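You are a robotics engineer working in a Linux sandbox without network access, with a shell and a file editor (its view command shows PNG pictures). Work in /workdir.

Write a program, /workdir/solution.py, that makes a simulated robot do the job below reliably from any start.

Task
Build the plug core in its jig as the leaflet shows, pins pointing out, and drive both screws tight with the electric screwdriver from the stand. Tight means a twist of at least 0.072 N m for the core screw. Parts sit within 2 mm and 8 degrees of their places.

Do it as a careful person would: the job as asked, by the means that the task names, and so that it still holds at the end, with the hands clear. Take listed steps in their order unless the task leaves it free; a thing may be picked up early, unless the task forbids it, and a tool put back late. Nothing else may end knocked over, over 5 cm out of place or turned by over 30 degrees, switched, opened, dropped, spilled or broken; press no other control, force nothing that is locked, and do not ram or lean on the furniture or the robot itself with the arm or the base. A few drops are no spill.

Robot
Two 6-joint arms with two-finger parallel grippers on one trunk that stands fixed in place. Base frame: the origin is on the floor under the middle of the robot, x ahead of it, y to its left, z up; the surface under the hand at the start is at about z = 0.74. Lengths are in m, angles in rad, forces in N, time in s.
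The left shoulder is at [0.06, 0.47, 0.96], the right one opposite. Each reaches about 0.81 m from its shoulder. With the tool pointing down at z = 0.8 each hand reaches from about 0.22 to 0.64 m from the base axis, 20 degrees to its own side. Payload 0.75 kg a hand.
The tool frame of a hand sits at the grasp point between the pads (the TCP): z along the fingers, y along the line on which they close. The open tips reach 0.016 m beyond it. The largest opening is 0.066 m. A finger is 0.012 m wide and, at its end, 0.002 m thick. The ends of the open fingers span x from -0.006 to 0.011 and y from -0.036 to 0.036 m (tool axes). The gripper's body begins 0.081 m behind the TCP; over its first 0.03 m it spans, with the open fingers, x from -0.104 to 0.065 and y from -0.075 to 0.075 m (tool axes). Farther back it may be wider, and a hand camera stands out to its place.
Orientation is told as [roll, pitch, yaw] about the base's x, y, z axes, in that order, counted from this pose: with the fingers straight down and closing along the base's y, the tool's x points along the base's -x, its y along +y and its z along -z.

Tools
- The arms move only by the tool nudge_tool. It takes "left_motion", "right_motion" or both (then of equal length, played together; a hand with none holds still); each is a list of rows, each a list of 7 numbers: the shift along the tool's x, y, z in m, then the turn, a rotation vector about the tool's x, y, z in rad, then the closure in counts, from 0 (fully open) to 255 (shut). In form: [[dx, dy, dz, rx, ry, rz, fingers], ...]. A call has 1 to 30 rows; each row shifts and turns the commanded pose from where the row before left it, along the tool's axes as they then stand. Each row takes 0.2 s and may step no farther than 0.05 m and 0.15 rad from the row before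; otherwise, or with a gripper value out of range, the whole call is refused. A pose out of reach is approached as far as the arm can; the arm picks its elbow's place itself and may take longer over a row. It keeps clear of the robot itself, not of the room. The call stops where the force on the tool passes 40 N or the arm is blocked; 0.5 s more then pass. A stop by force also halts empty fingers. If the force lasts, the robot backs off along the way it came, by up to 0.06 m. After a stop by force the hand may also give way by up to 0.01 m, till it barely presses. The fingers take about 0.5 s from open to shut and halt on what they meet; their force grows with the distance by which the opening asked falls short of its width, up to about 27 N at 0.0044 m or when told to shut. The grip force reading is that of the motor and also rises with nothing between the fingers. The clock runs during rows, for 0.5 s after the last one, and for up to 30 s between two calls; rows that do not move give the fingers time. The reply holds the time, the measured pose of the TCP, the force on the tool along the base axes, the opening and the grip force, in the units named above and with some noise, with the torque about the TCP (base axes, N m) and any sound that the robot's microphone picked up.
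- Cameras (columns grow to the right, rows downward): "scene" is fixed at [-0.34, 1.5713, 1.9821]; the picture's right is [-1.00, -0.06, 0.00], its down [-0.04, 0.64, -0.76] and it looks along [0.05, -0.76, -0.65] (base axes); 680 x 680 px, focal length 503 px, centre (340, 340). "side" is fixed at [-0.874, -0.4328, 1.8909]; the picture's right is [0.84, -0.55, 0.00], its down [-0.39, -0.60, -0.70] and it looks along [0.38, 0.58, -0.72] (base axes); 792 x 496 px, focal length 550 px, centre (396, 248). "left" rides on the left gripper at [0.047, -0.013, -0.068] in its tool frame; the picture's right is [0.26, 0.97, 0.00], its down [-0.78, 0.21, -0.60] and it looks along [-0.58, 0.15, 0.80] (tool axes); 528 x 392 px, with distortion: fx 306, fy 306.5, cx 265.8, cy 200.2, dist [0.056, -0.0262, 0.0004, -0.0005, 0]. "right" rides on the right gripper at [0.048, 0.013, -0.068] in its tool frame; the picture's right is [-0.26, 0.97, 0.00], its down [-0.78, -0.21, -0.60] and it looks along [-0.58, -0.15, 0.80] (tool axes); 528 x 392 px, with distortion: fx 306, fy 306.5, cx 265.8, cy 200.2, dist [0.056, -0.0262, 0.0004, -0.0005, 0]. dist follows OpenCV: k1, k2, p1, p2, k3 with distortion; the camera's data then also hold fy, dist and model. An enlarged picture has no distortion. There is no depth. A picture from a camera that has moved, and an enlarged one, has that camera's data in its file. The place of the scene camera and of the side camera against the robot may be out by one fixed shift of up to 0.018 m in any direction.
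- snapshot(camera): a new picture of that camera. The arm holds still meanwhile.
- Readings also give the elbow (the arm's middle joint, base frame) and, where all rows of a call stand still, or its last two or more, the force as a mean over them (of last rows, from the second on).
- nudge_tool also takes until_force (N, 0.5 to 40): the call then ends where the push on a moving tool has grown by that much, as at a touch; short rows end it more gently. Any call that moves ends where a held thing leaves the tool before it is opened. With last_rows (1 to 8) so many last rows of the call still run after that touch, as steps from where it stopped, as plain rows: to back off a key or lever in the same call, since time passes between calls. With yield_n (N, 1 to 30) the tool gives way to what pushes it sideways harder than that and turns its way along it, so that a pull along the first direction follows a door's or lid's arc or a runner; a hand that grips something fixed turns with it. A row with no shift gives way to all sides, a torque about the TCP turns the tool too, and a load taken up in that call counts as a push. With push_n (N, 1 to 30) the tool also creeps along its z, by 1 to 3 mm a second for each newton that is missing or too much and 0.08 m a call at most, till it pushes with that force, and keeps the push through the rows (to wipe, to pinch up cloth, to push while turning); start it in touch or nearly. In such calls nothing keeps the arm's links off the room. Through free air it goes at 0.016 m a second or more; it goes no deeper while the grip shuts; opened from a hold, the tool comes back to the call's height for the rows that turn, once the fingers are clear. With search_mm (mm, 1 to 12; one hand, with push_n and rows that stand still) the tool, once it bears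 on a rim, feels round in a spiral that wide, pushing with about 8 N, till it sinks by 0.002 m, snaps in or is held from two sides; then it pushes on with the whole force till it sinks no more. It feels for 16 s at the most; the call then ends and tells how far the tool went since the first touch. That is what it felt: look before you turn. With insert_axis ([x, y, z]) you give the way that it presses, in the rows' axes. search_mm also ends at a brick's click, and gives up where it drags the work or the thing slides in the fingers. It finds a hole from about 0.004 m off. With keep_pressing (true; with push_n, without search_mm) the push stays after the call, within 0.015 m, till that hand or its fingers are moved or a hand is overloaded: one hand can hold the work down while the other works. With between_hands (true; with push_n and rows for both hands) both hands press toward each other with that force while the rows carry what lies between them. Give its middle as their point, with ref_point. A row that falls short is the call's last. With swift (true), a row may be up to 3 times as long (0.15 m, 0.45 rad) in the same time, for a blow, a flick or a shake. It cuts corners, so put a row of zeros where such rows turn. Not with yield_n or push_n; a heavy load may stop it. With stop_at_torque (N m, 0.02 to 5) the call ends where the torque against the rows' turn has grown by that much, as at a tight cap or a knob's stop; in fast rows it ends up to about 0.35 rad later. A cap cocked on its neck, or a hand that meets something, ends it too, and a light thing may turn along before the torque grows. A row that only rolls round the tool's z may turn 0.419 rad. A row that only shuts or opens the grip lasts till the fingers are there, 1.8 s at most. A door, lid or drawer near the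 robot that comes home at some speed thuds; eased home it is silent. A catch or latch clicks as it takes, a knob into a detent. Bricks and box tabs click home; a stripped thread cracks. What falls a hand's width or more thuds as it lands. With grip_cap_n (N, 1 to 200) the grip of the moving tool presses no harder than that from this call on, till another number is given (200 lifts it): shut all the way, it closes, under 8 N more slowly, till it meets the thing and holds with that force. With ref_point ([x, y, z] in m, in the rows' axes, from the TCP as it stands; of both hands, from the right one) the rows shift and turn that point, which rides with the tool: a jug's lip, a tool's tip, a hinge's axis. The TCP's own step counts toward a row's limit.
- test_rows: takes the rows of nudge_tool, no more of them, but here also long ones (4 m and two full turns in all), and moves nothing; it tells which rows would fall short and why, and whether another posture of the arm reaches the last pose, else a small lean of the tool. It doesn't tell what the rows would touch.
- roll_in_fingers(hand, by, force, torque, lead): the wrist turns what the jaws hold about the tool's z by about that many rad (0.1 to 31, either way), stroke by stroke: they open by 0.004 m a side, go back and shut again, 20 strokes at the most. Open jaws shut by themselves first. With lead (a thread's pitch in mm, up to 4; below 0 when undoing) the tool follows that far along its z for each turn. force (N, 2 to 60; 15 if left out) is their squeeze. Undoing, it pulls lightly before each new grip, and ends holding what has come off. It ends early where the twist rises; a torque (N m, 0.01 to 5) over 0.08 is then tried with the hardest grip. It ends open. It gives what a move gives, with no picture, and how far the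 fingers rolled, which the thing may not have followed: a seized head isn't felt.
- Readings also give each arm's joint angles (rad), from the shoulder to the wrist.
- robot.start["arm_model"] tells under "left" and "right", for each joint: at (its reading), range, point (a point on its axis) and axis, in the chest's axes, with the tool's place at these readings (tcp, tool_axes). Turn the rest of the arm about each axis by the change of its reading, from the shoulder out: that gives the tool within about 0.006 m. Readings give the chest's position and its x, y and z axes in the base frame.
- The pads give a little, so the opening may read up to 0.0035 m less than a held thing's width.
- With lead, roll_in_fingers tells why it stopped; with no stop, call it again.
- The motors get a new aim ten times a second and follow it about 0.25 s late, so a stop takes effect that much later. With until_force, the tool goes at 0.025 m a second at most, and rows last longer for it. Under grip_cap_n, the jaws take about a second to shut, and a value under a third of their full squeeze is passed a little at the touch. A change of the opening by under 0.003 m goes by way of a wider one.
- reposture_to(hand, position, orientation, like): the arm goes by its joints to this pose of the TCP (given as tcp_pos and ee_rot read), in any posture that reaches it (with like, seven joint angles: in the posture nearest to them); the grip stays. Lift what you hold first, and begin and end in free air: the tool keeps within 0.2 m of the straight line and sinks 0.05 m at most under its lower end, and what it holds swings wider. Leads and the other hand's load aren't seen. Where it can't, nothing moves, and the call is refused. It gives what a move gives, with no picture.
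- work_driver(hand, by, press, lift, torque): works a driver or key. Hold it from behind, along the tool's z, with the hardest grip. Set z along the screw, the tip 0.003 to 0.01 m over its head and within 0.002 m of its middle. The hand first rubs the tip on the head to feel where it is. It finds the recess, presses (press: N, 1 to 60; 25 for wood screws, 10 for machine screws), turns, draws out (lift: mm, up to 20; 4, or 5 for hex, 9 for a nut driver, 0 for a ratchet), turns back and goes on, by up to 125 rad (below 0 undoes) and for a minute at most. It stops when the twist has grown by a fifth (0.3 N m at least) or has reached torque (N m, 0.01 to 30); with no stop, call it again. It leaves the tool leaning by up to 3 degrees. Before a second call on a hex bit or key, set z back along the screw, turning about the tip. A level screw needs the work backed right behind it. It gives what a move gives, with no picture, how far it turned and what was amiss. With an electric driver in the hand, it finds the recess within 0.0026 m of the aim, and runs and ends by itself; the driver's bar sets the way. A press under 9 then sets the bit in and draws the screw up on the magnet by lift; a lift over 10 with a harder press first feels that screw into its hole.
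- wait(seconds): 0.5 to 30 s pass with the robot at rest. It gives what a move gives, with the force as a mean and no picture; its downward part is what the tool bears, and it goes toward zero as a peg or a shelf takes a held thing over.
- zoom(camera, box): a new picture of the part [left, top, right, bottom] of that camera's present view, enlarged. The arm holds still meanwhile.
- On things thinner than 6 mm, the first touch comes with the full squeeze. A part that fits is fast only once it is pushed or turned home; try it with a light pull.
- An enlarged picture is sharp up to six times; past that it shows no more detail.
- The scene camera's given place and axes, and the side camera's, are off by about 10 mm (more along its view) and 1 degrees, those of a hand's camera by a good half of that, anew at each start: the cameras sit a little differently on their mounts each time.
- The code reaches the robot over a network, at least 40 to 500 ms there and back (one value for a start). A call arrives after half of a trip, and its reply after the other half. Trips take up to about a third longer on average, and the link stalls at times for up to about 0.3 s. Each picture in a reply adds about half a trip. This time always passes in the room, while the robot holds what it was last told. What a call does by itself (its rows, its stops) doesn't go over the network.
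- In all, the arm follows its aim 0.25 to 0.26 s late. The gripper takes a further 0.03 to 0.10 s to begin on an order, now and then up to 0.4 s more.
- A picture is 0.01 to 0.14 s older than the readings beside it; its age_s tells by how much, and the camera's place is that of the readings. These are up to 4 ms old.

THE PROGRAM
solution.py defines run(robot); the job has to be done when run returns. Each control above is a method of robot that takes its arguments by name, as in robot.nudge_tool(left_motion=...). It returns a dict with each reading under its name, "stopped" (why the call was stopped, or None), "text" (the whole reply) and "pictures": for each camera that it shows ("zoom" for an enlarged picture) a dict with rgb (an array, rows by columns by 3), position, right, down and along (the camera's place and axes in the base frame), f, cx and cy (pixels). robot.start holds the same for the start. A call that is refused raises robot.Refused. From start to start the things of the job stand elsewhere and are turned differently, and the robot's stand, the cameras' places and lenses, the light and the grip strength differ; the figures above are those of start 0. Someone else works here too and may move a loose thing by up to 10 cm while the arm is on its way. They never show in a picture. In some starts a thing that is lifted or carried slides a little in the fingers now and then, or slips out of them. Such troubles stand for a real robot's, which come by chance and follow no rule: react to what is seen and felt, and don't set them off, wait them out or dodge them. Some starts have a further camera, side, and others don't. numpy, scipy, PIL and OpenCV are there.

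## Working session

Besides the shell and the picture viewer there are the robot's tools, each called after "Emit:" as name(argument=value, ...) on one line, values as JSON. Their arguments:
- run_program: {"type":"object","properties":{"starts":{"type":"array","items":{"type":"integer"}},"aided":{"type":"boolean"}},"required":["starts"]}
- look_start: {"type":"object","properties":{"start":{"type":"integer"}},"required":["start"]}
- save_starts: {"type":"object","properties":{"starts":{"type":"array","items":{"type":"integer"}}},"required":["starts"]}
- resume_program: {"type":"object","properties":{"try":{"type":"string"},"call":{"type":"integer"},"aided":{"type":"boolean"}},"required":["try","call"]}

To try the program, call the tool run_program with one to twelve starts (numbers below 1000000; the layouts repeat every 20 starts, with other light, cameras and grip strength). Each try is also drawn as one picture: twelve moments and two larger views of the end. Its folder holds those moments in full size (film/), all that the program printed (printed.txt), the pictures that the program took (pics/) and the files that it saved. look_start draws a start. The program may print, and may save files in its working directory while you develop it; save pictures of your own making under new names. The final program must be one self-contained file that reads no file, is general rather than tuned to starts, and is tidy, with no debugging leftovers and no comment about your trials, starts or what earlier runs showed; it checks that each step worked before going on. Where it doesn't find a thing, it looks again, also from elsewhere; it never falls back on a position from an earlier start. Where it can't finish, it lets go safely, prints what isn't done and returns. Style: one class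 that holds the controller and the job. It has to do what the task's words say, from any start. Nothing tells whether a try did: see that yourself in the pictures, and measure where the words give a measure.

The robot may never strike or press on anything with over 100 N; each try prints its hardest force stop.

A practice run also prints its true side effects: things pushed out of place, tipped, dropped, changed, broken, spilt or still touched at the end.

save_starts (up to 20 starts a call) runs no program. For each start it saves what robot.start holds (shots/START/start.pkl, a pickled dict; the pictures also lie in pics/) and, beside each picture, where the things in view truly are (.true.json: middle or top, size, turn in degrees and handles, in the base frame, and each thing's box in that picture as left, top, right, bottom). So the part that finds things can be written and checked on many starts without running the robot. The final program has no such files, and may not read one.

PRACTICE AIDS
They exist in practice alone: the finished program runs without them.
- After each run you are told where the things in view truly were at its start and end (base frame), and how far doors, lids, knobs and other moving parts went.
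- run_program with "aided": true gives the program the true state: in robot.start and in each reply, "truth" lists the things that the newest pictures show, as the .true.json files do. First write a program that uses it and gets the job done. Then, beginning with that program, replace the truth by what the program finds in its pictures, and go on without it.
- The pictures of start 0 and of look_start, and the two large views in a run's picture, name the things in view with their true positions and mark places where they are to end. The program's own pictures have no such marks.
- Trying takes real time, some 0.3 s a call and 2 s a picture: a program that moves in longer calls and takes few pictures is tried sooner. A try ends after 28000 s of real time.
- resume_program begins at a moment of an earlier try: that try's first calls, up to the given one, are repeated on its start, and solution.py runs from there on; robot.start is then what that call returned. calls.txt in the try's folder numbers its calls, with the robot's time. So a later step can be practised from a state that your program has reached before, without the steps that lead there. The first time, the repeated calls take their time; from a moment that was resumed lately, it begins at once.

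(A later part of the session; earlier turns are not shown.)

```bash
cd /workdir; ls; cat mk; wc -l src/*.py; cat src/f_handle.py
```

```text
dev
lg
mk
pics
runs
shots
solution.py
solution_055.py
solution_060.py
src
src_032
src_036
src_047
src_049
src_052
src_055
src_060
start0
v
#!/bin/bash
cd /workdir; if [ -n "$1" ]; then cat src/[a-y]_*.py dev/harness.py dev/$1.py > solution.py; else cat src/*.py > solution.py; fi; python -c "import solution"
   184 src/a_geom.py
   139 src/b_shapes.py
   402 src/c_vision.py
   279 src/d_arm.py
   651 src/e_job.py
   564 src/f_handle.py
   241 src/g_drive.py
     2 src/z_run.py
  2462 total

    def middle_of(self, name):
        return apply(self.pose_of(name), SHAPES[kind_of(name)]["points"].mean(0))

    def doubt_of(self, name):
        base = self.base[name]
        if base in HANDS:
            return MEASURED if name in POCKETS else HELD_DRIVER if name == "driver" else HELD
        if self.socket[name] is None:
            return LOOSE if base else CLOSE
        if base == "holder":
            return TOTTERING if name in SCREWS else POCKETED
        return THREADED if name in SCREWS else SEATED

    def doubts_about(self, hand, name):
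        """How far the thing may be off, with all that it stands in or bears, and what the hand holds."""
        bottoms = (self.stack_under(name)[0], hand)
        stacks = sorted((self.stack_under(other) for other in self.base), key=len)
        return {stack[-1]: self.doubt_of(stack[-1]) for stack in stacks if stack[0] in bottoms}

    def look_at(self, hand, name, radius=0.035):
        return self.study(hand, self.picture(hand, self.middle_of(name), radius), self.doubts_about(hand, name))

    def sees_hold(self, name, picture):
        """Finds anew how a thing sits in the fingers."""
        hand = self.base[name]
        bodies, groups = self.scene(hand, {name: PINCHED if name in POCKETS else 2 * self.doubt_of(name)})
        if name in SCREWS:
            body, seen = fit_small_hold(picture, bodies, groups, name, 0.1, (0, 3, -3, 6, -6, 10, -10))
        elif name in POCKETS:
            body, seen = fit_small_hold(picture, bodies, groups, name, 0.22, [0])
        else:
            body = fit_large_hold(picture, bodies, groups, name)
            seen = body["match"] > (0.85 if name == "driver" else 0.6)
        if seen:
            self.local[name] = self.mount[hand] @ body["pose"]
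        return seen

    def measure_hold(self, name, near):
        """Carries a part to near that pose, but with bare table behind it, and sees how it sits in the fingers."""
        hand, middle = self.base[name], apply(near, SHAPES[kind_of(name)]["points"].mean(0))
        camera = near @ inverse(self.local[name]) @ self.mount[hand]
        shifts = lattice(range(-160, 161, 20), range(-160, 161, 20), (10, 40)) * MM
        sight = middle + np.outer(np.arange(0, 0.2, 0.005), unit(middle - camera[:3, 3])) + shifts[:, None]
        heights = height_under(self.obstacles()[-1], sight)
        clutter = np.sum((heights > TABLE + MM) & (sight[..., 2] > TABLE - 0.015) & (sight[..., 2] < heights + 0.02), 1)
        poses = [shifted(near, shift) for shift in shifts]
        choice = self.easiest(name, poses, 3 * clutter + 20 * length(shifts), 0)
        self.travel(hand, (near if choice is None else poses[choice]) @ inverse(self.local[name]))
        return self.sees_hold(name, self.picture(hand, self.middle_of(name), 0.012 + size_of(name) / 2))

    def sees_held(self, name, beside, centre, radius):
        """Measures in one picture a held thing and what is beside it; small parts are taken as last measured."""
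        hand = self.base[name]
        for width in (radius, radius + 0.03):
            picture, hold = self.picture(hand, centre, width), self.local[name]
            seen = self.study(hand, picture, self.doubts_about(hand, beside))
            if name not in POCKETS and seen.get(name, 0) < (0.93 if name == "driver" else 0.65):
                self.local[name] = hold
                if not self.sees_hold(name, picture):
                    continue
                seen = self.study(hand, picture, {**self.doubts_about(hand, beside), name: MEASURED})
            if seen and (name == "cover" or seen.get(beside, 0) > (0.68 if name == "driver" else 0)):
                return True
        return False

    def views_of(self, point, distance, pitches=(-15, 0, -30, -45), apart=0.45):
        """Hands and poses from which a camera sees the point, the easiest first, each from another side."""
        maps, views = self.obstacles(), []
        for hand in self.mount:
            bearing = np.arctan2(*(point - SHOULDERS[hand])[1::-1])
            spot = apply(self.mount[hand], unit(np.array([0, -0.2, 1])) * distance)
            angles = lattice(np.arange(-150, 151, 30), pitches, [0])[:, :2]
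            poses = np.array([hand_pose(point, bearing + side * DEG, pitch * DEG) @ frame(None, TIP - spot)
                              for side, pitch in angles])
            sight = np.linspace(self.mount[hand][:3, 3], spot, 20)
            costs = strain(self.joints_for(hand, poses)) + np.sum(((angles - (0, pitches[0])) / (120, 40)) ** 2, 1)
            costs += 3 * (headroom(maps[1], poses, sight) < -0.025) + self.variety(len(costs))
            costs[self.clearance(hand, poses, OPEN, maps[1:]) < 0.012] = np.inf
            views += [(cost, hand, pose) for cost, pose in zip(costs, poses) if np.isfinite(cost)]
        chosen = []
        for _, hand, pose in sorted(views, key=lambda view: view[0]):
            if all(length((pose @ self.mount[hand] - other @ self.mount[by])[:3, 3]) > apart * distance
                   for by, other in chosen):
                chosen.append((hand, pose))
        return chosen

    def find(self, name):
        """Looks for a thing all over the bench, beginning where it was last seen."""
        if name in self.base:
            return
        for other in ("shell", "cover"):
            if name in ("shell", "cover", "tray") and self.base.get(other, True) is None:
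                self.forget(other)
        near = self.last_seen.setdefault(name, self.middle_of("holder") if name in POCKETS else np.r_[0.4, 0, TABLE])
        spots = lattice((0.26, 0.41, 0.56, 0.68), np.arange(-0.375, 0.4, 0.15), [TABLE])
        spots = sorted(spots[self.on_bench(spots, -0.03)], key=lambda spot: length(spot - near))
        rounds = [(np.r_[near[:2], TABLE], 3, [])] + [(spot, 1, []) for spot in spots]
        tiles = lattice(np.linspace(-0.85, 0.85, 5), (-0.7, 0, 0.7), [1])
        rounds[4:4] = [(self.middle_of(prop), 3, apply(self.pose_of(prop), tiles * SHAPES[prop]["points"].max(0)))
                       for prop in ("jig", "holder") if self.done and prop in self.base]
        for point, count, also in rounds:
            for hand, pose in (self.views_of(point, 0.22) or self.views_of(point, 0.36, (0, 15, -15)))[:count]:
                self.travel(hand, pose)
                wide, masks = self.scan(hand)
                if name in POCKETS:
                    self.search(hand, name, [*(patch[1] for patch in self.patches(hand, wide, masks, name)), *also])
                if name in self.base:
                    return
        self.setbacks += 3
        raise InterruptedError(f"the {name} is nowhere to be seen")

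    def search(self, hand, name, points):
        """Looks closely at places where a small part may lie, and follows up the most promising."""
        leads = [self.close_look(hand, name, point, 18 * MM) for point in points]
        leads = [lead for lead in leads if lead[1] and lead[1][0]["bodies"][0]["match"] > 0.7]
        for lead in sorted(leads, key=lambda lead: -worth(lead[1][0]))[:2]:
            if self.identify(name, *lead):
                break

    def orient_holder(self, hand, picture):
        """Tells by its pockets and the parts in them which way round the holder lies; its outline does not show it."""
        fits = []
        for _ in range(2):
            self.local["holder"] = self.local["holder"] @ frame(about_z(np.pi))
            bodies, _ = track(picture, *self.scene(hand, self.doubts_about(hand, "holder")))
            fits.append((evidence(bodies), self.local["holder"]))
        self.local["holder"] = max(fits, key=lambda fit: fit[0])[1]

    def look_into_holder(self):
        """Notes which of the small parts are in the holder's pockets."""
        self.find("holder")
        for hand, pose in self.views_of(self.middle_of("holder"), 0.19)[:3]:
            wanted = [name for name in POCKETS if name not in (*self.base, *self.last_seen)]
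            if not wanted:
                break
            self.travel(hand, pose)
            picture = self.picture(hand, self.middle_of("holder"), 0.08)
            if not self.study(hand, picture, {"holder": FAR}):
                self.forget("holder")
                raise InterruptedError("the holder is not where it was")
            for name in wanted:
                self.note_seated(name, "holder", at(*POCKETS[name], SLOT_FLOOR))
            self.orient_holder(hand, picture)
            seen = self.study(hand, picture, self.doubts_about(hand, "holder"))
            for name in set(wanted) - set(seen):
                del self.base[name]

    def locate(self, name):
        """Makes sure that the places of a part and of the fixtures round it are known."""
        for other in FIXTURES:
            self.find(other)
        if name in POCKETS and name not in (*self.base, *self.last_seen):
            self.look_into_holder()
        self.find(name)

    # ------------------------------------------------------------ planning

    def variety(self, count):
        """Costs drawn by chance, so that what has gone wrong is tried in another way."""
        return max(self.setbacks - 1, 0) * self.chance.random(count)

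    def goals_of(self, name):
        """The poses to which a thing must be brought: far enough into its seat to be let go, or onto the core."""
        if name == "driver":
            return [frame(about_z(angle * DEG), self.over_seat("core", 33)[:3, 3]) for angle in range(0, 360, 10)]
        base, seat = SEATS[name]
        seat = raised(self.pose_of(base) @ seat, (SEAT_DEPTHS[kind_of(name)] - GUIDED) * MM)
        return [seat @ symmetry for symmetry in symmetries(kind_of(name))]

    def over_stand(self, level):
        """The driver's poses with its bit at a level (mm) over the stand's hole, turned each way."""
        return [self.pose_of("stand") @ frame(about_z(angle * DEG), (STAND_TOP + level) * MM * UP)
                for angle in DRIVER_TURNS]

    def reach_costs(self, hand, tools, widths, maps, slack=0.0):
        """The cost of each pose of the tool round a thing of that width; tight room for the fingers costs extra."""
        costs = np.where(tools[:, 2, 2] < np.where(tools[:, 2, 3] > TABLE + 0.08, 0.2, -0.5), 0.0, np.inf)
        for height in (0, HOVER):
            rows = np.isfinite(costs)
            if rows.any():
                costs[rows] += strain(self.joints_for(hand, frame(None, height * UP) @ tools[rows]), 10 * slack)
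        for width in np.unique(widths):
            for gap, heights, penalty in ((1, maps, np.inf), (5, maps, np.inf), (5, maps[:2] + maps[3:], 2),
                                          (10, maps, 1.3), (16, maps, 0.7)):
                rows = (widths == width) & np.isfinite(costs)
                if rows.any():
                    spare = self.clearance(hand, tools[rows], width + gap, heights)
                    costs[rows] += np.where(spare > -slack, 0, penalty)
        return costs

    def grip_costs(self, table, pose, maps, skew=0):
        """The cost of every grip of the table, for each hand in turn, on a thing at that pose."""
        tools = pose @ table["pose"] @ skewed(skew)
        return np.concatenate([table["cost"] / 2 + self.reach_costs(hand, tools, table["width"], maps)
                               for hand in self.mount])

    def free_spots(self, name):
        """Points on the table with the most room round them, near where both arms reach."""
        room = cv2.distanceTransform(np.uint8(self.obstacles(name)[0] < TABLE + MM), cv2.DIST_L2, 3) * MM
        spots = lattice(np.arange(0.24, 0.6, 0.01), np.arange(-0.36, 0.36, 0.01), [TABLE])
        spots = spots[self.on_bench(spots, 0.04 + size_of(name) / 2)]
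        wanted = size_of(name) / 2 + 0.04
        scores = np.minimum(height_under(room, spots), wanted) - 0.1 * length(spots[:, :2] - (0.36, 0))
        chosen = []
        for _ in range(4):
            chosen.append(spots[scores.argmax()])
            scores[length(spots - chosen[-1]) < 0.07] = -np.inf
        return chosen

    def stopovers(self, name, rests):
        """Poses on the table in those attitudes; what it costs to go on from each of them, and with each grip."""
        maps, table = self.obstacles(name), GRIPS[kind_of(name)]
        stops = [frame(about_z(yaw * DEG), spot) @ rest
                 for rest, spot, yaw in itertools.product(rests, self.free_spots(name), range(0, 360, 30))]
        stops = [stop @ twin for stop in stops for twin in symmetries(kind_of(name))[::6 if name in SCREWS else 1]]
        there = np.array([self.grip_costs(table, stop, maps) for stop in stops])
        with_grip = np.min([self.grip_costs(table, goal, maps) for goal in self.goals_of(name)], 0)
        for _ in range(3):
            from_stop = np.min(there + with_grip, 1)
            with_grip = np.minimum(with_grip, DETOUR + np.min(there + from_stop[:, None], 0))
        return stops, from_stop, with_grip

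    def plan_grip(self, name):
        """Hand, grip, width and skew by which a thing gets to its goal, if need be by way of the table."""
        def joints(pose):
            return np.vstack([self.joints_for(hand, pose @ table["pose"]) for hand in self.mount])

        maps, table, pose = self.obstacles(name), GRIPS[kind_of(name)], self.pose_of(name)
        placing = np.min([self.grip_costs(table, goal, maps) + wrist_turn(name, joints(pose), joints(goal))
                          for goal in self.goals_of(name)], 0)
        if name == "driver":
            placing = np.minimum(placing, 30) * self.driver_is_away() + np.min(
                [self.grip_costs(table, goal, maps) for goal in self.over_stand(0)] + abs(DRIVER_TURNS)[:, None] / 5, 0)
        for leeway, skew in LEEWAYS:
            taking = self.grip_costs(table, raised(pose, leeway * MM), maps, skew)
            costs = taking + placing
            if costs.min() > DETOUR + 4 and np.isfinite(taking.min()) and name != "driver":
                costs = taking + self.stopovers(name, resting_poses(kind_of(name)))[2]
            if np.isfinite(costs.min()):
                return *self.cheapest(table, costs), skew
        return self.plan_makeshift(name)

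    def plan_makeshift(self, name):
        """Hand, grip, width and skew by which a thing that allows no proper grip can at least be lifted."""
        pose, maps = self.pose_of(name), self.obstacles(name)[:2] + self.obstacles()[2:]
        table = makeshift_grips(kind_of(name), pose)
< truncated lines 280-320 >
...rip, off)))

    def rise(self, hand, gently, height):
        tool = self.tool(hand)
        self.approach(hand, raised(tool, gently), tolerance=2 * MM, stride=4 * MM, tries=1)
        self.approach(hand, raised(tool, height), tolerance=4 * MM, stride=HOVER, tries=1)

    def draw_out(self, hand, point=TIP):
        """Lifts the hand with a shake and no sideways load, for what it holds would else drag the work along."""
        self.relax(hand)
        tool = self.tool(hand)
        self.stir(hand, [raised(tool, height * MM) for height in range(11)], [0.8 * MM] * 10 + [0], point)
        self.steer(hand, [self.joints_for(hand, raised(tool, 30 * MM))], False)

    def confirm(self, hand, name, radius):
        """Looks at a thing that is to be taken, and forgets its place if it is not there."""
        for width in (radius, 2 * radius):
            seen = self.look_at(hand, name, width)
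            if name in seen:
                return
        self.forget(next(other for other in self.stack_under(name) if other not in (*seen, *BOLTED, *self.done)))
        raise InterruptedError(f"the {name} is not where it was")

    def pick(self, name, hand, grip, width, skew):
        def goal(height):
            return raised(self.pose_of(name) @ grip @ skewed(skew), height)

        self.open_round(hand, name, goal(12 * MM), width, (5, 10, 15, 24))
        self.travel(hand, goal(HOVER))
        for radius, height, tolerance in ((0.06, 16 * MM, 1.5 * MM), (0.035, 11 * MM, 0.8 * MM)):
            self.confirm(hand, name, radius)
            if np.isinf(self.reach_costs(hand, goal(3 * MM)[None], width, self.obstacles(name), 5 * MM)):
                raise InterruptedError(f"there is no room for that grip on the {name}")
            self.approach(hand, goal(height), tolerance=tolerance, stride=12 * MM, tries=4)
        self.open_round(hand, name, goal(0), width, (5, 7, 10, 13))
        overlap = (apply(self.pose_of(name), SHAPES[kind_of(name)]["points"])[:, 2].max()
                   - apply(goal(0), TIP_CORNERS)[:, 2].min())
        self.lower(hand, goal(-4 * MM if overlap < 5 * MM else -0.5 * MM))
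        self.relax(hand)
        self.pinch(hand, name, grip, width)
        self.rise(hand, 9 * MM, HOVER)

    def slide_holder(self, distance):
        """Draws the holder away from the robot's platform, with the shut fingertips hooked into an empty pocket."""
        def goal(height):
            return raised(self.pose_of("holder") @ grip, height)

        costs = self.grip_costs(GRIPS["holder"], raised(self.pose_of("holder"), 3 * MM), self.obstacles())
        if np.isinf(costs.min()):
            return
        hand, grip, _ = self.cheapest(GRIPS["holder"], costs)
        self.travel(hand, goal(HOVER))
        self.confirm(hand, "holder", 0.07)
        self.set_fingers(hand, 0)
        self.approach(hand, goal(6 * MM), stride=12 * MM, tries=4)
        self.lower(hand, goal(-6 * MM))
        self.stir(hand, [goal(-4 * MM)] * 8, [2 * MM] * 7 + [0])
        start = self.tool(hand)
        for way in np.arange(3 * MM, distance + 12 * MM, 3 * MM):
            gone, force = gap_between(start, self.tool(hand), TIP), self.force(hand)
            if gone[0] > distance or length(force) > BUMP:
                break
            self.load[hand] = np.clip(self.load[hand] - 0.4 * (TOUCH - force[2]), -3, 0)
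            self.steer(hand, [self.joints_for(hand, shifted(start, (way, 0, gone[2] - 0.5 * MM)))] * 2, False)
        self.draw_out(hand)
        self.set_fingers(hand, OPEN)
        self.forget("holder")

    def make_room_for(self, name):
        """Moves the holder a little if a part in it is too near the robot's platform for a square grip."""
        for _ in range(3 - self.setbacks):
            lacking = PLATFORM_EDGE + ELBOW_ROOM - self.middle_of(name)[0]
            if self.base[name] == "holder" and lacking > 12 * MM:
                self.slide_holder(min(lacking, 0.03))
                self.locate(name)

    def turn_over(self, name):
        """Passes a part that was taken upside down to the other hand, which comes at it from the opposite side."""
        def goal(gap):
            return self.pose_of(name) @ table["pose"][grip] @ at(0, 0, -gap)

        giver, table = self.base[name], GRIPS[kind_of(name)]
        taker, takings = HANDS[giver == "left"], self.local[name] @ table["pose"]
        level = hand_pose(MEETING_POINT, np.sign(SHOULDERS[taker][1]) * 90 * DEG, 90 * DEG)
        offers = np.array([level @ frame(about_z(roll * DEG)) for roll in range(0, 360, 15)])
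        costs = [strain(self.joints_for(giver, offer)) + strain(self.joints_for(taker, offer @ takings))
                 + table["cost"] + 10 * takings[:, 1, 1] ** 2 - 2 * (offer @ takings)[:, 2, 0] for offer in offers]
        offer, grip = np.unravel_index(np.argmin(costs), np.shape(costs))
        self.travel(giver, offers[offer])
        self.set_fingers(taker, OPEN)
        self.travel(taker, goal(60))
        for gap in (30, 0):
            picture = self.picture(taker, self.middle_of(name), 0.05)
            if not any(self.study(taker, dict(picture, ground=ground), {name: OFFERED}) for ground in (BLACK, GREEN)):
                raise InterruptedError(f"the {name} cannot be made out in the other hand")
            self.approach(taker, goal(gap), tolerance=1.5 * MM, tries=3)
        self.pinch(taker, name, table["pose"][grip], table["width"][grip])
        self.set_fingers(giver, OPEN)
        self.approach(giver, self.tool(giver) @ at(0, 0, -60), tolerance=5 * MM, tries=1, stride=15 * MM)

    def let_go(self, name, hand):
        """Opens the fingers without letting the arm spring down or aside."""
        self.relax(hand)
        self.open_round(hand, name, self.tool(hand), self.opening(hand), (5, 7, 10))

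    def put_down(self, name, hand):
        """Sets the held part on the table so that it can be taken better, or else just as it hangs."""
        def goal(height):
            return raised(stops[choice], height) @ inverse(self.local[name])

        self.measure_hold(name, self.pose_of(name))
        rests = [*resting_poses(kind_of(name)), laid_down(kind_of(name), FINGERS_DOWN @ self.local[name][:3, :3])]
        stops, costs, _ = self.stopovers(name, rests)
        costs = np.minimum(costs, 60)
        costs[-len(stops) // len(rests):] = 80
        for look in (True, False):
            choice = self.easiest(name, stops, costs, 2 * MM if look else 5 * MM)
            choice = self.easiest(name, stops, costs, 20 * MM) if choice is None else choice
            if choice is None:
                raise RuntimeError(f"the {name} cannot be set down")
            self.travel(hand, goal(HOVER))
            if look:
                self.scan(hand)
        self.approach(hand, goal(6 * MM), tolerance=1.5 * MM, stride=12 * MM, tries=3)
        self.lower(hand, goal(-5 * MM))
        self.let_go(name, hand)
        self.forget(name)
        self.rise(hand, 12 * MM, HOVER + 15 * MM)
        self.set_fingers(hand, OPEN)

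    def stir(self, hand, poses, radii, point=TIP):
        """Leads the tool through poses while the wrist circles a point of it by the given radii."""
        angles = 1.15 * np.arange(len(poses))
        sideways = np.linalg.pinv(arm_jacobian(hand, self.joints[hand], point)[[0, 1, 5], 3:], 0.05)[:, :2]
        circles = np.c_[np.cos(angles), np.sin(angles)] * np.array(radii)[:, None] @ sideways.T
        self.steer(hand, self.joints_for(hand, np.array(poses)), False, np.pad(circles, ((0, 0), (3, 0))))

    def over_seat(self, name, level, slide=(0, 0), dip=(0, 0)):
        """The part's pose at a level (mm) over its seat, slid aside (mm) and dipped toward one corner."""
        base, seat = SEATS[name]
        tilt = np.array(ENTRY_TILTS[kind_of(name)]) * (-dip[1], dip[0]) * DEG
        return moved(self.pose_of(base) @ seat, np.r_[np.r_[slide, level] * MM, tilt, 0])

    def off_seat(self, name):
        return apply(inverse(self.over_seat(name, 0)), self.pose_of(name)[:3, 3]) / MM

    def feel_in(self, name, hand, dip):
        """Sets the held part on the rim of its seat with one corner dipping in, and slides it till it sinks.

        It comes down along the camera's line of sight, on which its place is least well known.
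        """
        def goal(*place):
            return self.over_seat(name, *place) @ inverse(self.local[name])

        def on_sight(distance):
            return goal(rim + distance * sight[2], distance * sight[:2] - 0.9 * corner, dip)

        depth, corner, point = SEAT_DEPTHS[kind_of(name)], np.sign(dip), self.local[name][:3, 3]
        sight = unit(apply(inverse(self.over_seat(name, depth)), self.camera(hand)[:3, 3]))
        rim, push, circles = depth + 0.3, np.zeros(2), [0.8 * MM] * 6 + [0]
        self.approach(hand, raised(on_sight(2), 2.5 * MM), point, 0.6 * MM, 4)
        for distance in (2, 0, -2):
            self.lower(hand, raised(on_sight(distance), -0.5 * MM), point)
        self.lower(hand, goal(depth - 5, self.off_seat(name)[:2], dip), point)
        rim = self.off_seat(name)[2]
        for slide in (0, 0.7, 1.4, 2, 2):
            off, force = self.off_seat(name), self.force(hand)
            if off[2] < max(rim - 2.5, depth - 4, 1.5) or length(force[:2]) > 6.5:
                break
            push += 0.4 * (slide * corner - off[:2]) * (length(force[:2]) < 4)
            self.load[hand] = np.clip(self.load[hand] - 0.4 * (TOUCH - force[2]), -3, 0)
            self.stir(hand, [goal(off[2] - 2, slide * corner + push, dip)] * 7, circles, point)
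        self.load[hand], off = 0, self.off_seat(name)
        self.stir(hand, [goal(off[2] - 1.5, off[:2], dip * share) for share in np.linspace(1, 0, 7)], circles, point)
        levels = np.arange(depth - GUIDED + 1)
        room = self.clearance(hand, np.array([goal(level) for level in levels]), self.opening(hand), self.obstacles())
        self.lower(hand, goal(min(levels[room > 0], default=levels[-1]) - 2, self.off_seat(name)[:2]), point)

    def insert(self, name, hand, symmetry):
        """Tries to put the held part into its seat, that way round, and lets go if it sinks."""
        def sees_it(radius):
            return self.sees_held(name, base, self.over_seat(name, depth + 8)[:3, 3], radius + size_of(name) / 3)

        base, depth = SEATS[name][0], SEAT_DEPTHS[kind_of(name)]
        self.local[name] = self.local[name] @ inverse(symmetry)
        dips = lattice((1, -1, 0.3, -0.3), (1, -1, 0.3, -0.3), [0])[:, :2]
        costs = 10 * (2 - abs(dips).sum(1))
        for _ in range(4):
            if name in POCKETS and not self.measure_hold(name, self.over_seat(name, HOVER / MM)):
                break
            choice = self.easiest(name, [self.over_seat(name, depth - GUIDED, dip=dip) for dip in dips], costs)
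            if choice is None:
                break
            costs[choice] += 9
            self.travel(hand, self.over_seat(name, HOVER / MM) @ inverse(self.local[name]))
            if not sees_it(0.05) and name not in POCKETS:
                break
            above = self.over_seat(name, depth + 10, dip=dips[choice])
            self.approach(hand, above @ inverse(self.local[name]), self.local[name][:3, 3], 1.5 * MM, 3, 15 * MM)
            if not sees_it(0.03):
                break
            self.feel_in(name, hand, dips[choice])
            if self.off_seat(name)[2] < depth - (3 if name in POCKETS else 1.5):
                self.let_go(name, hand)
                self.note_seated(name, *SEATS[name])
                self.rise(hand, 9 * MM, 25 * MM)
                self.set_fingers(hand, OPEN)
                return True
            self.draw_out(hand)
        return False

    def sits_right(self, hand, name):
        picture = self.picture(hand, self.middle_of(name), 0.045)
        self.local[name] = self.socket[name]
        seen = self.study(hand, picture, {**self.doubts_about(hand, name), name: UNPROVEN})
        off = step_between(self.socket[name], self.local[name])
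        self.local[name] = self.socket[name]
        askew = length(off[3:5 if name in SCREWS else 6]) > (9 if name in POCKETS else 5) * DEG
        return seen.get(name, 0) > 0.7 and length(off[:3]) < 1.8 * MM and not askew

    def is_seen_seated(self, name):
        """Whether a part sits as noted, seen aslant; a new screw, which may just lie so, is seen from two sides."""
        def is_proven_by(hand):
            side = unit(middle - self.camera(hand)[:3, 3])
            if all(side @ other < np.cos(20 * DEG) for other in sides) and self.sits_right(hand, name):
                sides.append(side)
            return len(sides) > (name in SCREWS and name not in self.done)

        middle, sides = self.middle_of(name), []
        for hand in sorted(set(self.mount) - self.parked):
            sight = middle - self.camera(hand)[:3, 3]
            in_view = length(sight) < 0.18 and unit(sight) @ self.camera(hand)[:3, 2] > 0.8
            if in_view and unit(sight)[2] > -np.cos(18 * DEG) and is_proven_by(hand):
                return True
        for hand, pose in self.views_of(middle, 0.14, (10, 0, 25))[:5 if name in self.done or sides else 3]:
            self.travel(hand, pose)
            if is_proven_by(hand):
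                return True
        return False

    def is_home(self, name):
        """Looks whether a part sits home, and keeps the list of those that do."""
        self.note_seated(name, *SEATS[name])
        if self.is_seen_seated(name):
            self.done.add(name)
        else:
            self.done.discard(name)
            self.forget(name)
        return name in self.done

    def fit(self, name):
        """Brings a part from wherever it is into its seat."""
        place = self.middle_of(name) if name in self.base else self.last_seen.get(name, UP)
        at_seat = name in self.done or length((place - self.over_seat(name, 0)[:3, 3])[:2]) < 10 * MM
        if at_seat and self.base.get(name) not in HANDS and self.is_home(name):
            return
        for _ in range(4):
            if self.base.get(name) not in HANDS:
                self.locate(name)
                self.make_room_for(name)
                self.pick(name, *self.plan_grip(name))
            if name not in POCKETS and self.local[name][2, 2] > 0.5:
                self.turn_over(name)
            hand, choice = self.base[name], self.easiest(name, self.goals_of(name))
            if choice is None or not self.insert(name, hand, symmetries(kind_of(name))[choice]):
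                self.put_down(name, hand)
            elif self.is_home(name):
                return
            if choice is not None and name in STEPS:
                self.mend(name)
        raise InterruptedError(f"the {name} does not go home")

    def mend(self, name):
        """Sees to it that the parts before this one, as far as they show, still sit home."""
        for earlier in STEPS[STEPS.index("cover") if name in SCREWS else 0:STEPS.index(name)]:
            self.persist(self.fit, earlier)
```

```bash
cd /workdir; sed -n 278,322p src/f_handle.py; cat dev/pl.py; cat dev/harness.py; grep -n "def laid_down" -A22 src/*.py; grep -n "FINGERS_DOWN" src/*.py
```

```text
        if self.opening(hand) > width + 1.5:
            self.set_fingers(hand, self.opening(hand) + 4)
            self.approach(hand, raised(self.tool(hand), 3 * MM), tolerance=1 * MM, tries=3)
            self.set_fingers(hand, 0)
        if not -min(2.5, width / 2) < self.opening(hand) - width < 1.5:
            self.set_fingers(hand, max(self.opening(hand), width) + 6)
            if self.setbacks and name in SEATS and self.base[name] not in HANDS:
                self.forget(name)
            raise InterruptedError(f"the fingers missed the {name}")
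        off = step_between(self.pose_of(name) @ grip, self.tool(hand)) * (1, 0, 1, 0, 1, 0)
        self.note_carried(name, hand, self.tool(hand) @ inverse(moved(grip, off)))

    def rise(self, hand, gently, height):
        tool = self.tool(hand)
        self.approach(hand, raised(tool, gently), tolerance=2 * MM, stride=4 * MM, tries=1)
        self.approach(hand, raised(tool, height), tolerance=4 * MM, stride=HOVER, tries=1)

    def draw_out(self, hand, point=TIP):
        """Lifts the hand with a shake and no sideways load, for what it holds would else drag the work along."""
        self.relax(hand)
        tool = self.tool(hand)
        self.stir(hand, [raised(tool, height * MM) for height in range(11)], [0.8 * MM] * 10 + [0], point)
        self.steer(hand, [self.joints_for(hand, raised(tool, 30 * MM))], False)

    def confirm(self, hand, name, radius):
        """Looks at a thing that is to be taken, and forgets its place if it is not there."""
        for width in (radius, 2 * radius):
            seen = self.look_at(hand, name, width)
            if name in seen:
                return
        self.forget(next(other for other in self.stack_under(name) if other not in (*seen, *BOLTED, *self.done)))
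        raise InterruptedError(f"the {name} is not where it was")

    def pick(self, name, hand, grip, width, skew):
        def goal(height):
            return raised(self.pose_of(name) @ grip @ skewed(skew), height)

        self.open_round(hand, name, goal(12 * MM), width, (5, 10, 15, 24))
        self.travel(hand, goal(HOVER))
        for radius, height, tolerance in ((0.06, 16 * MM, 1.5 * MM), (0.035, 11 * MM, 0.8 * MM)):
            self.confirm(hand, name, radius)
            if np.isinf(self.reach_costs(hand, goal(3 * MM)[None], width, self.obstacles(name), 5 * MM)):
                raise InterruptedError(f"there is no room for that grip on the {name}")
            self.approach(hand, goal(height), tolerance=tolerance, stride=12 * MM, tries=4)
        self.open_round(hand, name, goal(0), width, (5, 7, 10, 13))
import sys,pickle,time; sys.path[:0]=['/workdir','/workdir/dev']
from solution import *
import solution as S
def load(run,n):
    j=PlugCoreJob.__new__(PlugCoreJob); j.__dict__.update(pickle.load(open(f'/workdir/runs/{run}/state{n}.pkl','rb'))); return j
def plan(j,name):
    t=time.time()
    try:
        h,g,w,sk=j.plan_grip(name); T=j.pose_of(name)@g; return h,'lean %.0f'%(np.arcsin(T[2,0])/DEG),w,sk,(apply(g,PAD)*1000).round(1),g[:3,1].round(2),'%.1fs'%(time.time()-t)
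    except InterruptedError as e: return e
if __name__=='__main__':
    j=load('049_start204',569); j.setbacks=0; j.base['first screw']=None; print(plan(j,'first screw'))
    j=load('049_start217',1502); j.setbacks=0; j.base['driver']=None; print(plan(j,'driver'))
    j=load('049_start214',611); j.setbacks=0; j.note_standing('cover',frame(None,(.258,.05,TABLE))@resting_poses('cover')[1]); print(plan(j,'cover'))
# ---- development harness (not part of the final program)
import pickle, time, os, traceback, warnings
warnings.filterwarnings("ignore",message="Gimbal")
np.set_printoptions(precision=2,suppress=True,linewidth=200)
LOG=[None]; LAST=[None]; NCALL=[0]; JOB=[None]
def log(*a):
    if LOG[0] is None: LOG[0]=open('log.txt','w')
    print(f'[{NCALL[0]}]',*a,file=LOG[0],flush=True)
def ps(T): return '(%.1f %.1f %.1f | %.1f %.1f %.1f)'%(*(T[:3,3]*1000),*Rotation.from_matrix(T[:3,:3]).as_euler('xyz',degrees=True))
def ss(v): return '(%.1f %.1f %.1f | %.1f %.1f %.1f)'%tuple(v/spread(1,1,1,1,1,1))
class Counted:
    def __init__(s,r): s.r=r; s.start=r.start; s.Refused=r.Refused; s.moves=[]
    def __getattr__(s,n):
        def f(**k):
            out=getattr(s.r,n)(**k); NCALL[0]+=1
            if out.get('stopped'): log('STOPPED',out['stopped'])
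            t=out['text']
            if 'out of reach' in t: i=t.find('out of reach'); log('SHORT',t[i+40:i+240].split('\n')[0])
            for key in ('heard','sound','microphone'):
                if key in t.lower(): i=t.lower().find(key); log('SOUND',t[max(0,i-30):i+120].replace('\n',' ')); break
            if out.get('truth'):
                for q in out['truth']: TRUTH[q['name']]=q
                TRUTH['all']=out['truth']
            return out
        return f
TRUTH={}; T0=time.time()
_track=track
def track(picture,bodies,groups):
    out=_track(picture,bodies,groups); TRACKS.append((picture,bodies,groups,out)); return out
TRACKS=[]; GUESS=[]; _worth=worth
def worth(g): GUESS.append(g); return _worth(g)
def dump(tag):
    if not TRACKS: return ''
    picture,bodies,groups,out=max(TRACKS,key=lambda t:evidence(t[3][0])); TRACKS.clear()
    key=lambda m: next((k for k,v in SHAPES.items() if v['points'] is m['points']),None) or float(np.min(abs(m['points'][:,1]))*2000-.4)
    strip=lambda B:[{**{k:v for k,v in b.items() if k!='edges'},'model':key(b['model'])} for b in B]
    with open('fits.pkl','ab') as f: pickle.dump(dict(n=NCALL[0],tag=tag,png=cv2.imencode('.jpg',picture['rgb'].astype('u1'),[1,97,cv2.IMWRITE_JPEG_SAMPLING_FACTOR,cv2.IMWRITE_JPEG_SAMPLING_FACTOR_444])[1],f=picture['f'],centre=picture['centre'],bodies=strip(bodies),groups=groups,out=strip(out[0])),f)
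    return ' '.join('%s %.2f/%d %s'%(b['name'],b['match'],b['shown'],ss(out[1][b['name']]['step'])) for b in out[0] if b['fitted'] and b['shown']>0)
class Dev(PlugCoreJob):
    def study(s,hand,picture,doubts,*a,**k):
        TRACKS.clear(); r=super().study(hand,picture,doubts,*a,**k); log('  study',hand[0],dump('study')); return r
    def recognise(s,hand,wide,votes,point,name):
        TRACKS.clear(); t=time.process_time(); r=super().recognise(hand,wide,votes,point,name); log('  recognise',hand[0],name,point[:2]*1000,r,dump('recognise'),'%.1fs'%(time.process_time()-t)); return r
    def close_look(s,hand,name,point,reach):
        t=time.process_time(); look,g=super().close_look(hand,name,point,reach); TRACKS.clear()
        log('  close',hand[0],name,point*1000,[('F' if q['rest'] is not None else 'L')+'%.2f/%d'%(q['bodies'][0]['match'],q['bodies'][0]['shown']) for q in g[:3]],'%.1fs'%(time.process_time()-t))
        B=look['bodies']+(g[0]['bodies'] if g else []); TRACKS.append((look,B,{},(B,{'sought':{'step':np.zeros(6)}}))); dump('close'); s.checkpoint('close',name=name,point=point,hand=hand,reach=reach); return look,g
    def identify(s,name,look,guesses):
        t=time.process_time(); GUESS.clear(); r=super().identify(name,look,guesses); TRACKS.clear()
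        G=sorted({id(g):g for g in GUESS if len(g['bodies'])>1}.values(),key=_worth,reverse=True); mid=SHAPES[kind_of(name)]['points']; mid=(mid.max(0)+mid.min(0))/2
        log(' IDENT',name,r,'%.0fs'%(time.process_time()-t),*['%s%d %s %s t%.0f;'%('F' if g['rest'] is not None else 'L',_worth(g),np.array([b['match'] for b in g['bodies']]),(apply(g['pose'],mid)*1000).round(),np.arccos(np.clip(g['pose'][2,2],-1,1))/DEG) for g in G[:2]],
            'TRUE',[(*[round(v*1000) for v in q['centre']],q.get('tilt')) for q in TRUTH.get('all',[]) if q['name'].endswith(kind_of(name))]); return r
    def find_mount(s,hand):
        TRACKS.clear(); r=super().find_mount(hand); log('mount',hand,[('%.2f'%t[3][0][0]['match'],ss(t[3][1]['fingers']['step'])) for t in TRACKS]); dump('mount'); return r
    def send(s,hand,aims,**k):
        r=super().send(hand,aims,**k)
        with open('moves.pkl','ab') as f: pickle.dump(dict(n=NCALL[0],hand=hand,rows=len(aims),aim=s.aim[hand],u=s.joints[hand],tool=s.tool(hand),bias=s.bias[hand],F=s.reading[hand+'_contact_force'],M=s.reading[hand+'_ft_torque'],w=s.opening(hand),t=s.reading['time_s'],held=[n for n,b in s.base.items() if b==hand]),f)
        return r
    def approach(s,hand,goal,point=TIP,*a,**k):
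        n=NCALL[0]; r=super().approach(hand,goal,point,*a,**k); log('  approach',NCALL[0]-n,ss(gap_between(s.tool(hand),goal,point))); return r
    def reset_aim(s,hand):
        b,t=s.bias[hand],s.tool(hand); super().reset_aim(hand); log(' RESET',hand,b*1000,ss(gap_between(t,s.tool(hand),TIP)))
    def travel(s,hand,goal):
        r=super().travel(hand,goal); log(' travel',hand[0],s.joints[hand],ss(gap_between(s.tool(hand),goal,TIP))); return r
    def where(s,hand):
        n=next((n for n,b in s.base.items() if b==hand and n in SEATS and SEATS[n][0] in s.base),None)
        return ss(step_between(s.over_seat(n,0),s.pose_of(n))) if n else ''
    def stir(s,hand,poses,radii,point=TIP):
        super().stir(hand,poses,radii,point); log('    stir',s.where(hand),s.force(hand),'%.1f'%s.load[hand])
    def lower(s,hand,goal,point=TIP,*a,**k):
        n=NCALL[0]; r=super().lower(hand,goal,point,*a,**k); log('  lower',NCALL[0]-n,ss(gap_between(s.tool(hand),goal,point)),s.force(hand),s.where(hand)); return r
    def slide_holder(s,d):
        log('SLIDE',d,ps(s.pose_of('holder'))); return super().slide_holder(d)
    def plan_makeshift(s,name):
        log('MAKESHIFT',name); return super().plan_makeshift(name)
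    def turn_over(s,name):
        log('TURN OVER',name); return super().turn_over(name)
    def plan_grip(s,name):
        t=time.process_time(); r=super().plan_grip(name); log('PLAN',name,r[0],'lean %.0f'%(np.arcsin((s.pose_of(name)@r[1])[2,0])/DEG),r[2:],'at',ps(s.pose_of(name)),s.base[name],'%.1fs'%(time.process_time()-t)); return r
    def put_down(s,name,hand):
        log('PUT DOWN',name); super().put_down(name,hand); log(' put at',s.last_seen[name]*1000)
    def feel_in(s,name,hand,dip):
        log(' FEEL',name,dip); return super().feel_in(name,hand,dip)
    def sees_held(s,name,*a):
        r=super().sees_held(name,*a); log('  held',r,s.where(s.base[name])); return r
    def sees_hold(s,name,picture):
        hand=s.base[name]; B,G=s.scene(hand,{name:HELD}); tl=lambda: np.arccos(np.clip(s.pose_of(name)[2,2],-1,1))/DEG; t0=tl()
        r=super().sees_hold(name,picture); TRACKS.clear(); TRACKS.append((picture,B,G,s.scene(hand,{name:HELD}))); dump('hold')
        q=min([q for q in TRUTH.get('all',[]) if q['name'].endswith(kind_of(name))],key=lambda q:length(np.array(q['centre'])-s.middle_of(name)),default={})
        log('  HOLD',name,r,ss(step_between(G[name]['pose'],inverse(s.mount[hand])@s.local[name]@inverse([b for b in B if b['name']==name][0]['pose'])@G[name]['pose'])),'tilt %.0f>%.0f true %s'%(t0,tl(),q.get('tilt',0 if q else None))); return r
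    def pinch(s,hand,name,grip,width):
        try: super().pinch(hand,name,grip,width)
        finally: log('  pinch',name,width,'%.1f'%s.opening(hand))
    def sits_right(s,hand,name):
        r=super().sits_right(hand,name); log(' SITS',name,r); return r
    def probe(s,tag):
        hand=s.base['driver']; p=s.picture(hand,apply(s.pose_of('driver'),(0,0,.003)),.012)
        B,G=s.scene(hand,{'driver':HELD}); TRACKS.clear(); TRACKS.append((p,B,G,(B,G))); dump(tag)
        log('S',tag,min(((s.pose_of('driver')[:3,3]-s.head_of(n))*1000 for n in SCREWS),key=length),s.reading[hand+'_contact_force'],[(q.get('pivot') or q['centre'],q.get('tilt'),q.get('yaw',q.get('now'))) for q in TRUTH.get('all',[]) if q['name'].endswith(('screw','shaft','driver'))])
    def sees_bit_in(s,name):
        r=super().sees_bit_in(name); s.probe('check'); return r
    def press(s,hand,joints,force,rows=1):
        super().press(hand,joints,force,rows)
        if force>0: log('FELT %.1f'%force,s.force(hand),min((s.off_screw(n) for n in SCREWS),key=length))
    def persist(s,step,*a):
        def wrapped_step(*a):
            try: return step(*a)
            except InterruptedError as e: log('MISHAP',e); s.checkpoint('mishap'); raise
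            except (ValueError,cv2.error) as e: log('MISHAP',traceback.format_exc()); s.checkpoint('mishap'); raise
        log('STEP',step.__name__,*a); r=super().persist(wrapped_step,*a); s.checkpoint(step.__name__); return r
    def checkpoint(s,tag,**extra):
        if tag in('fit','mishap','failed'): log('TRUTH',[(q['name'][-7:],*[round(v*1000) for v in q['centre']],q.get('yaw'),q.get('tilt')) for q in TRUTH.get('all',[]) if abs(q['centre'][1])<.46 and not q['name'].endswith(('leaflet','shaft',': o'))])
        log('CHECKPOINT',tag,'t=%.0f'%s.reading['time_s']); d={k:v for k,v in s.__dict__.items() if k not in('robot','overviews')}; d['reading']={k:v for k,v in s.reading.items() if k!='pictures'}
        d['lens']={h:dict(s.robot.start['pictures'][h],rgb=np.zeros((392,528,0))) for h in HANDS}
        d['extra']=extra; d['truth']=TRUTH.get('all'); pickle.dump(d,open(f'state{NCALL[0]}.pkl','wb'))
    @classmethod
    def resume(cls,robot,run,n):
        s=cls.__new__(cls); d=pickle.load(open(f'/workdir/runs/{run}/state{n}.pkl','rb')); s.robot=Counted(robot); s.robot.start=dict(robot.start,pictures=d.pop('lens')); s.__dict__.update(d); s.overviews=[]; NCALL[0]=n; s.done={k for k in SEATS if s.base.get(k)==SEATS[k][0]}; s.loose=list(SCREWS); s.large_parts=d.get('large_parts',('shell','cover'))
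        if 'core' not in s.slots: s.slots['core']=len(s.estimate)+np.arange(4); s.estimate=np.pad(s.estimate,(0,4)); s.covariance=np.pad(s.covariance,(0,4))
        return s
    @classmethod
    def auto(cls,robot):
        import glob
        for f in sorted(glob.glob('/workdir/runs/0[3-9]*/calls.txt'),reverse=True):
            d=os.path.dirname(f)
            for l in open(f):
                w=l.split()
                if len(w)>2 and w[0].isdigit() and abs(float(w[1])-robot.start['time_s'])<.11 and os.path.exists(f'{d}/state{w[0]}.pkl'):
                    if np.allclose(pickle.load(open(f'{d}/state{w[0]}.pkl','rb'))['reading']['right_tcp_pos'],robot.start['right_tcp_pos'],atol=.002): return cls.resume(robot,os.path.basename(d),int(w[0]))
    limit=2700
    def route_to(s,*a):
        if time.time()-T0>s.limit: raise RuntimeError('dev time limit')
        return super().route_to(*a)
    def work(s):
        try: super().work(); log('FINISHED')
        except Exception: log('FAILED',traceback.format_exc()); print(traceback.format_exc()[-100:]); s.checkpoint('failed')
        s.report()
    def report(s):
        for n in s.base: log('MAP',n,s.base[n],ps(s.pose_of(n)))
        for h in HANDS: log('ERR',h,s.estimate[s.slots[h]][:8]/DEG,ss(s.estimate[s.slots[h]][8:14]),'bias',s.bias[h]*1000)
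src/d_arm.py:171:def laid_down(kind, rotation):
src/d_arm.py-172-    """The thing in that attitude on a floor at z = 0, with its middle over the origin."""
src/d_arm.py-173-    points = SHAPES[kind]["points"] @ rotation.T
src/d_arm.py-174-    return frame(rotation, -np.r_[points.mean(0)[:2], points[:, 2].min()])
src/d_arm.py-175-
src/d_arm.py-176-
src/d_arm.py-177-def laid_flat(pose, rest, floor):
src/d_arm.py-178-    """The pose nearest to the given one in which a thing has that attitude on a floor of that height."""
src/d_arm.py-179-    on_floor = pose @ inverse(rest)
src/d_arm.py-180-    return frame(about_z(yaw_of(on_floor)), (*on_floor[:2, 3], floor)) @ rest
src/d_arm.py-181-
src/d_arm.py-182-
src/d_arm.py-183-def resting_poses(kind):
src/d_arm.py-184-    return [laid_down(kind, turn(np.r_[tilt, 0] * DEG)) for tilt in RESTS.get(kind, SIDES[:1])]
src/d_arm.py-185-
src/d_arm.py-186-
src/d_arm.py-187-def leaning_poses(kind):
src/d_arm.py-188-    """Attitudes some 25 degrees apart in which a thing may have come to lean against something."""
src/d_arm.py-189-    tilts = (20, 160) if size_of(kind) > 0.04 else range(15, 91 if kind in ("divider", "cutout") else 166, 25)
src/d_arm.py-190-    sides = {"screw": 1, "fork": 180, "divider": 180, "cutout": 180}.get(kind, 360)
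src/d_arm.py-191-    return [laid_down(kind, turn((tilt * DEG, 0, 0)) @ about_z(side * DEG)) for tilt in tilts
src/d_arm.py-192-            for side in np.arange(0, sides, min(60, 25 / np.sin(tilt * DEG)))]
src/d_arm.py-193-
src/a_geom.py:19:FINGERS_DOWN = np.diag([-1.0, 1.0, -1.0])
src/d_arm.py:85:    rotation = about_z(heading) @ about_y(-pitch) @ FINGERS_DOWN
src/e_job.py:158:            rotation = Rotation.from_euler("xyz", reply[hand + "_ee_rot"]).as_matrix() @ FINGERS_DOWN
src/e_job.py:181:            angles = Rotation.from_matrix(pose[:3, :3] @ FINGERS_DOWN).as_euler("xyz")
src/f_handle.py:399:        rests = [*resting_poses(kind_of(name)), laid_down(kind_of(name), FINGERS_DOWN @ self.local[name][:3, :3])]
```

```bash
cd /workdir; tail -40 runs/063_start324/log.txt; sed -n '/def persist/,$p' src/g_drive.py
```

```text
[119]   pinch shell 50 49.1
[122]   approach 3 (0.8 -1.4 2.2 | -0.4 -0.3 -0.0)
[123]   approach 1 (0.1 0.6 -1.5 | 0.3 0.2 0.1)
[123] TURN OVER shell
[124]  travel l [-0.79  0.4   1.79 -2.01  0.95 -0.02] (0.8 -0.7 -5.5 | 0.2 0.8 0.2)
[127]  travel r [0.66 0.3  1.93 2.01 1.06 0.89] (-0.3 1.2 1.9 | 0.2 -0.4 0.2)
[128]   study r shell 0.85/1532 (1.6 5.3 3.2 | 0.5 0.3 0.7)
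[133]   approach 5 (0.0 0.0 0.4 | -0.0 -0.4 0.0)
[134]   study r shell 0.86/1665 (0.3 -0.3 -0.4 | 0.2 0.6 -0.0)
[138]   approach 4 (-0.1 -0.9 0.8 | 0.0 -0.0 0.1)
[139]   pinch shell 50 48.4
[145]   approach 5 (1.1 -1.1 -4.7 | 0.5 0.7 -0.1)
[145] PUT DOWN shell
[147]  travel r [0.8  0.43 1.72 2.09 0.95 0.91] (-0.6 -0.9 -1.0 | -0.1 0.2 -0.1)
[148]   HOLD shell True (0.4 0.1 1.4 | 1.0 -1.6 1.2) tilt 91>90 true 91
[148] FAILED Traceback (most recent call last):
  File "solution.py", line 2620, in work
    s.persist(s.fit,'shell'); s.persist(s.fit,'cover')
    ~~~~~~~~~^^^^^^^^^^^^^^^
  File "solution.py", line 2570, in persist
    log('STEP',step.__name__,*a); r=super().persist(wrapped_step,*a); s.checkpoint(step.__name__); return r
                                    ~~~~~~~~~~~~~~~^^^^^^^^^^^^^^^^^
  File "solution.py", line 2411, in persist
    outcome, self.setbacks = step(*arguments), before
                             ~~~~^^^^^^^^^^^^
  File "solution.py", line 2567, in wrapped_step
    try: return step(*a)
                ~~~~^^^^
  File "solution.py", line 2208, in fit
    self.put_down(name, hand)
    ~~~~~~~~~~~~~^^^^^^^^^^^^
  File "solution.py", line 2541, in put_down
    log('PUT DOWN',name); super().put_down(name,hand); log(' put at',s.last_seen[name]*1000)
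                          ~~~~~~~~~~~~~~~~^^^^^^^^^^^
  File "solution.py", line 2062, in put_down
    raise RuntimeError(f"the {name} cannot be set down")
RuntimeError: the shell cannot be set down

[148] TRUTH [('e shell', 328, 14, 1080, 1.0, 91), ('e cover', 286, -2, 752, -93.0, 0), ('ct fork', 393, -173, 752, -81.0, 0), ('ct fork', 401, -225, 752, -81.0, 0), ('divider', 410, -278, 752, -81.0, 0), ('carrier', 356, -219, 752, -81.0, 0), ('e screw', 363, -263, 755, -81.0, 0), ('e screw', 368, -295, 755, -81.0, 0), ('d inlet', 325, 408, 755, -90.0, 0), ('shutter', 390, 407, 750, -90.0, 0)]
[148] CHECKPOINT failed t=309
    def persist(self, step, *arguments):
        """Does a step; after a mishap, or a picture that no fit can deal with, gets clear and does it again."""
        before, self.setbacks = self.setbacks, 0
        while self.setbacks < 12:
            try:
                if self.setbacks:
                    self.get_clear()
                outcome, self.setbacks = step(*arguments), before
                return outcome
            except (InterruptedError, ValueError, cv2.error) as mishap:
                print("Mishap:", mishap)
                self.setbacks += 1
        raise RuntimeError("too many mishaps in one step")

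    def work(self):
        self.persist(self.survey)
        for name in (*FIXTURES, *self.large_parts):
            self.persist(self.find, name)
        for name in POCKETS:
            self.persist(self.locate, name)
        for name in STEPS:
            if name == "cover":
                self.mend(name)
            self.persist(self.fit, name)
        for _ in range(3):
            for name in self.loose:
                self.persist(self.drive, name)
            self.persist(self.return_driver)
            self.persist(self.settle_core)
            self.loose = [name for name in self.loose if not self.persist(self.is_seen_seated, name)]
            if not self.loose:
                return
        raise RuntimeError("a screw's head stays above the cover")

    def free_hands(self):
        """Puts away what the hands still hold, and takes them clear of the work."""
        for name, hand in list(self.base.items()):
            if hand in HANDS and name == "driver" and self.setbacks < 6:
                self.return_driver()
            elif hand in HANDS:
                self.put_down(name, hand)
        for hand in sorted(set(HANDS) - self.parked):
            self.park(hand)

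    def run(self):
        for stage in (self.work, lambda: self.persist(self.free_hands)):
            try:
                stage()
            except Exception as trouble:
                print("Cannot go on:", trouble)
        undone = [f"the {name} is not fitted" for name in STEPS if name not in self.done]
        undone += [f"the {name} is not tight" for name in self.loose]
        undone += ["the core is out of its jig"] * ("core" in self.large_parts)
        undone += ["the driver is not back in its stand"] * (not self.driver_is_away())
        print("Not done: " + "; ".join(undone) if undone else "The plug core is built and both screws are tight.")
```

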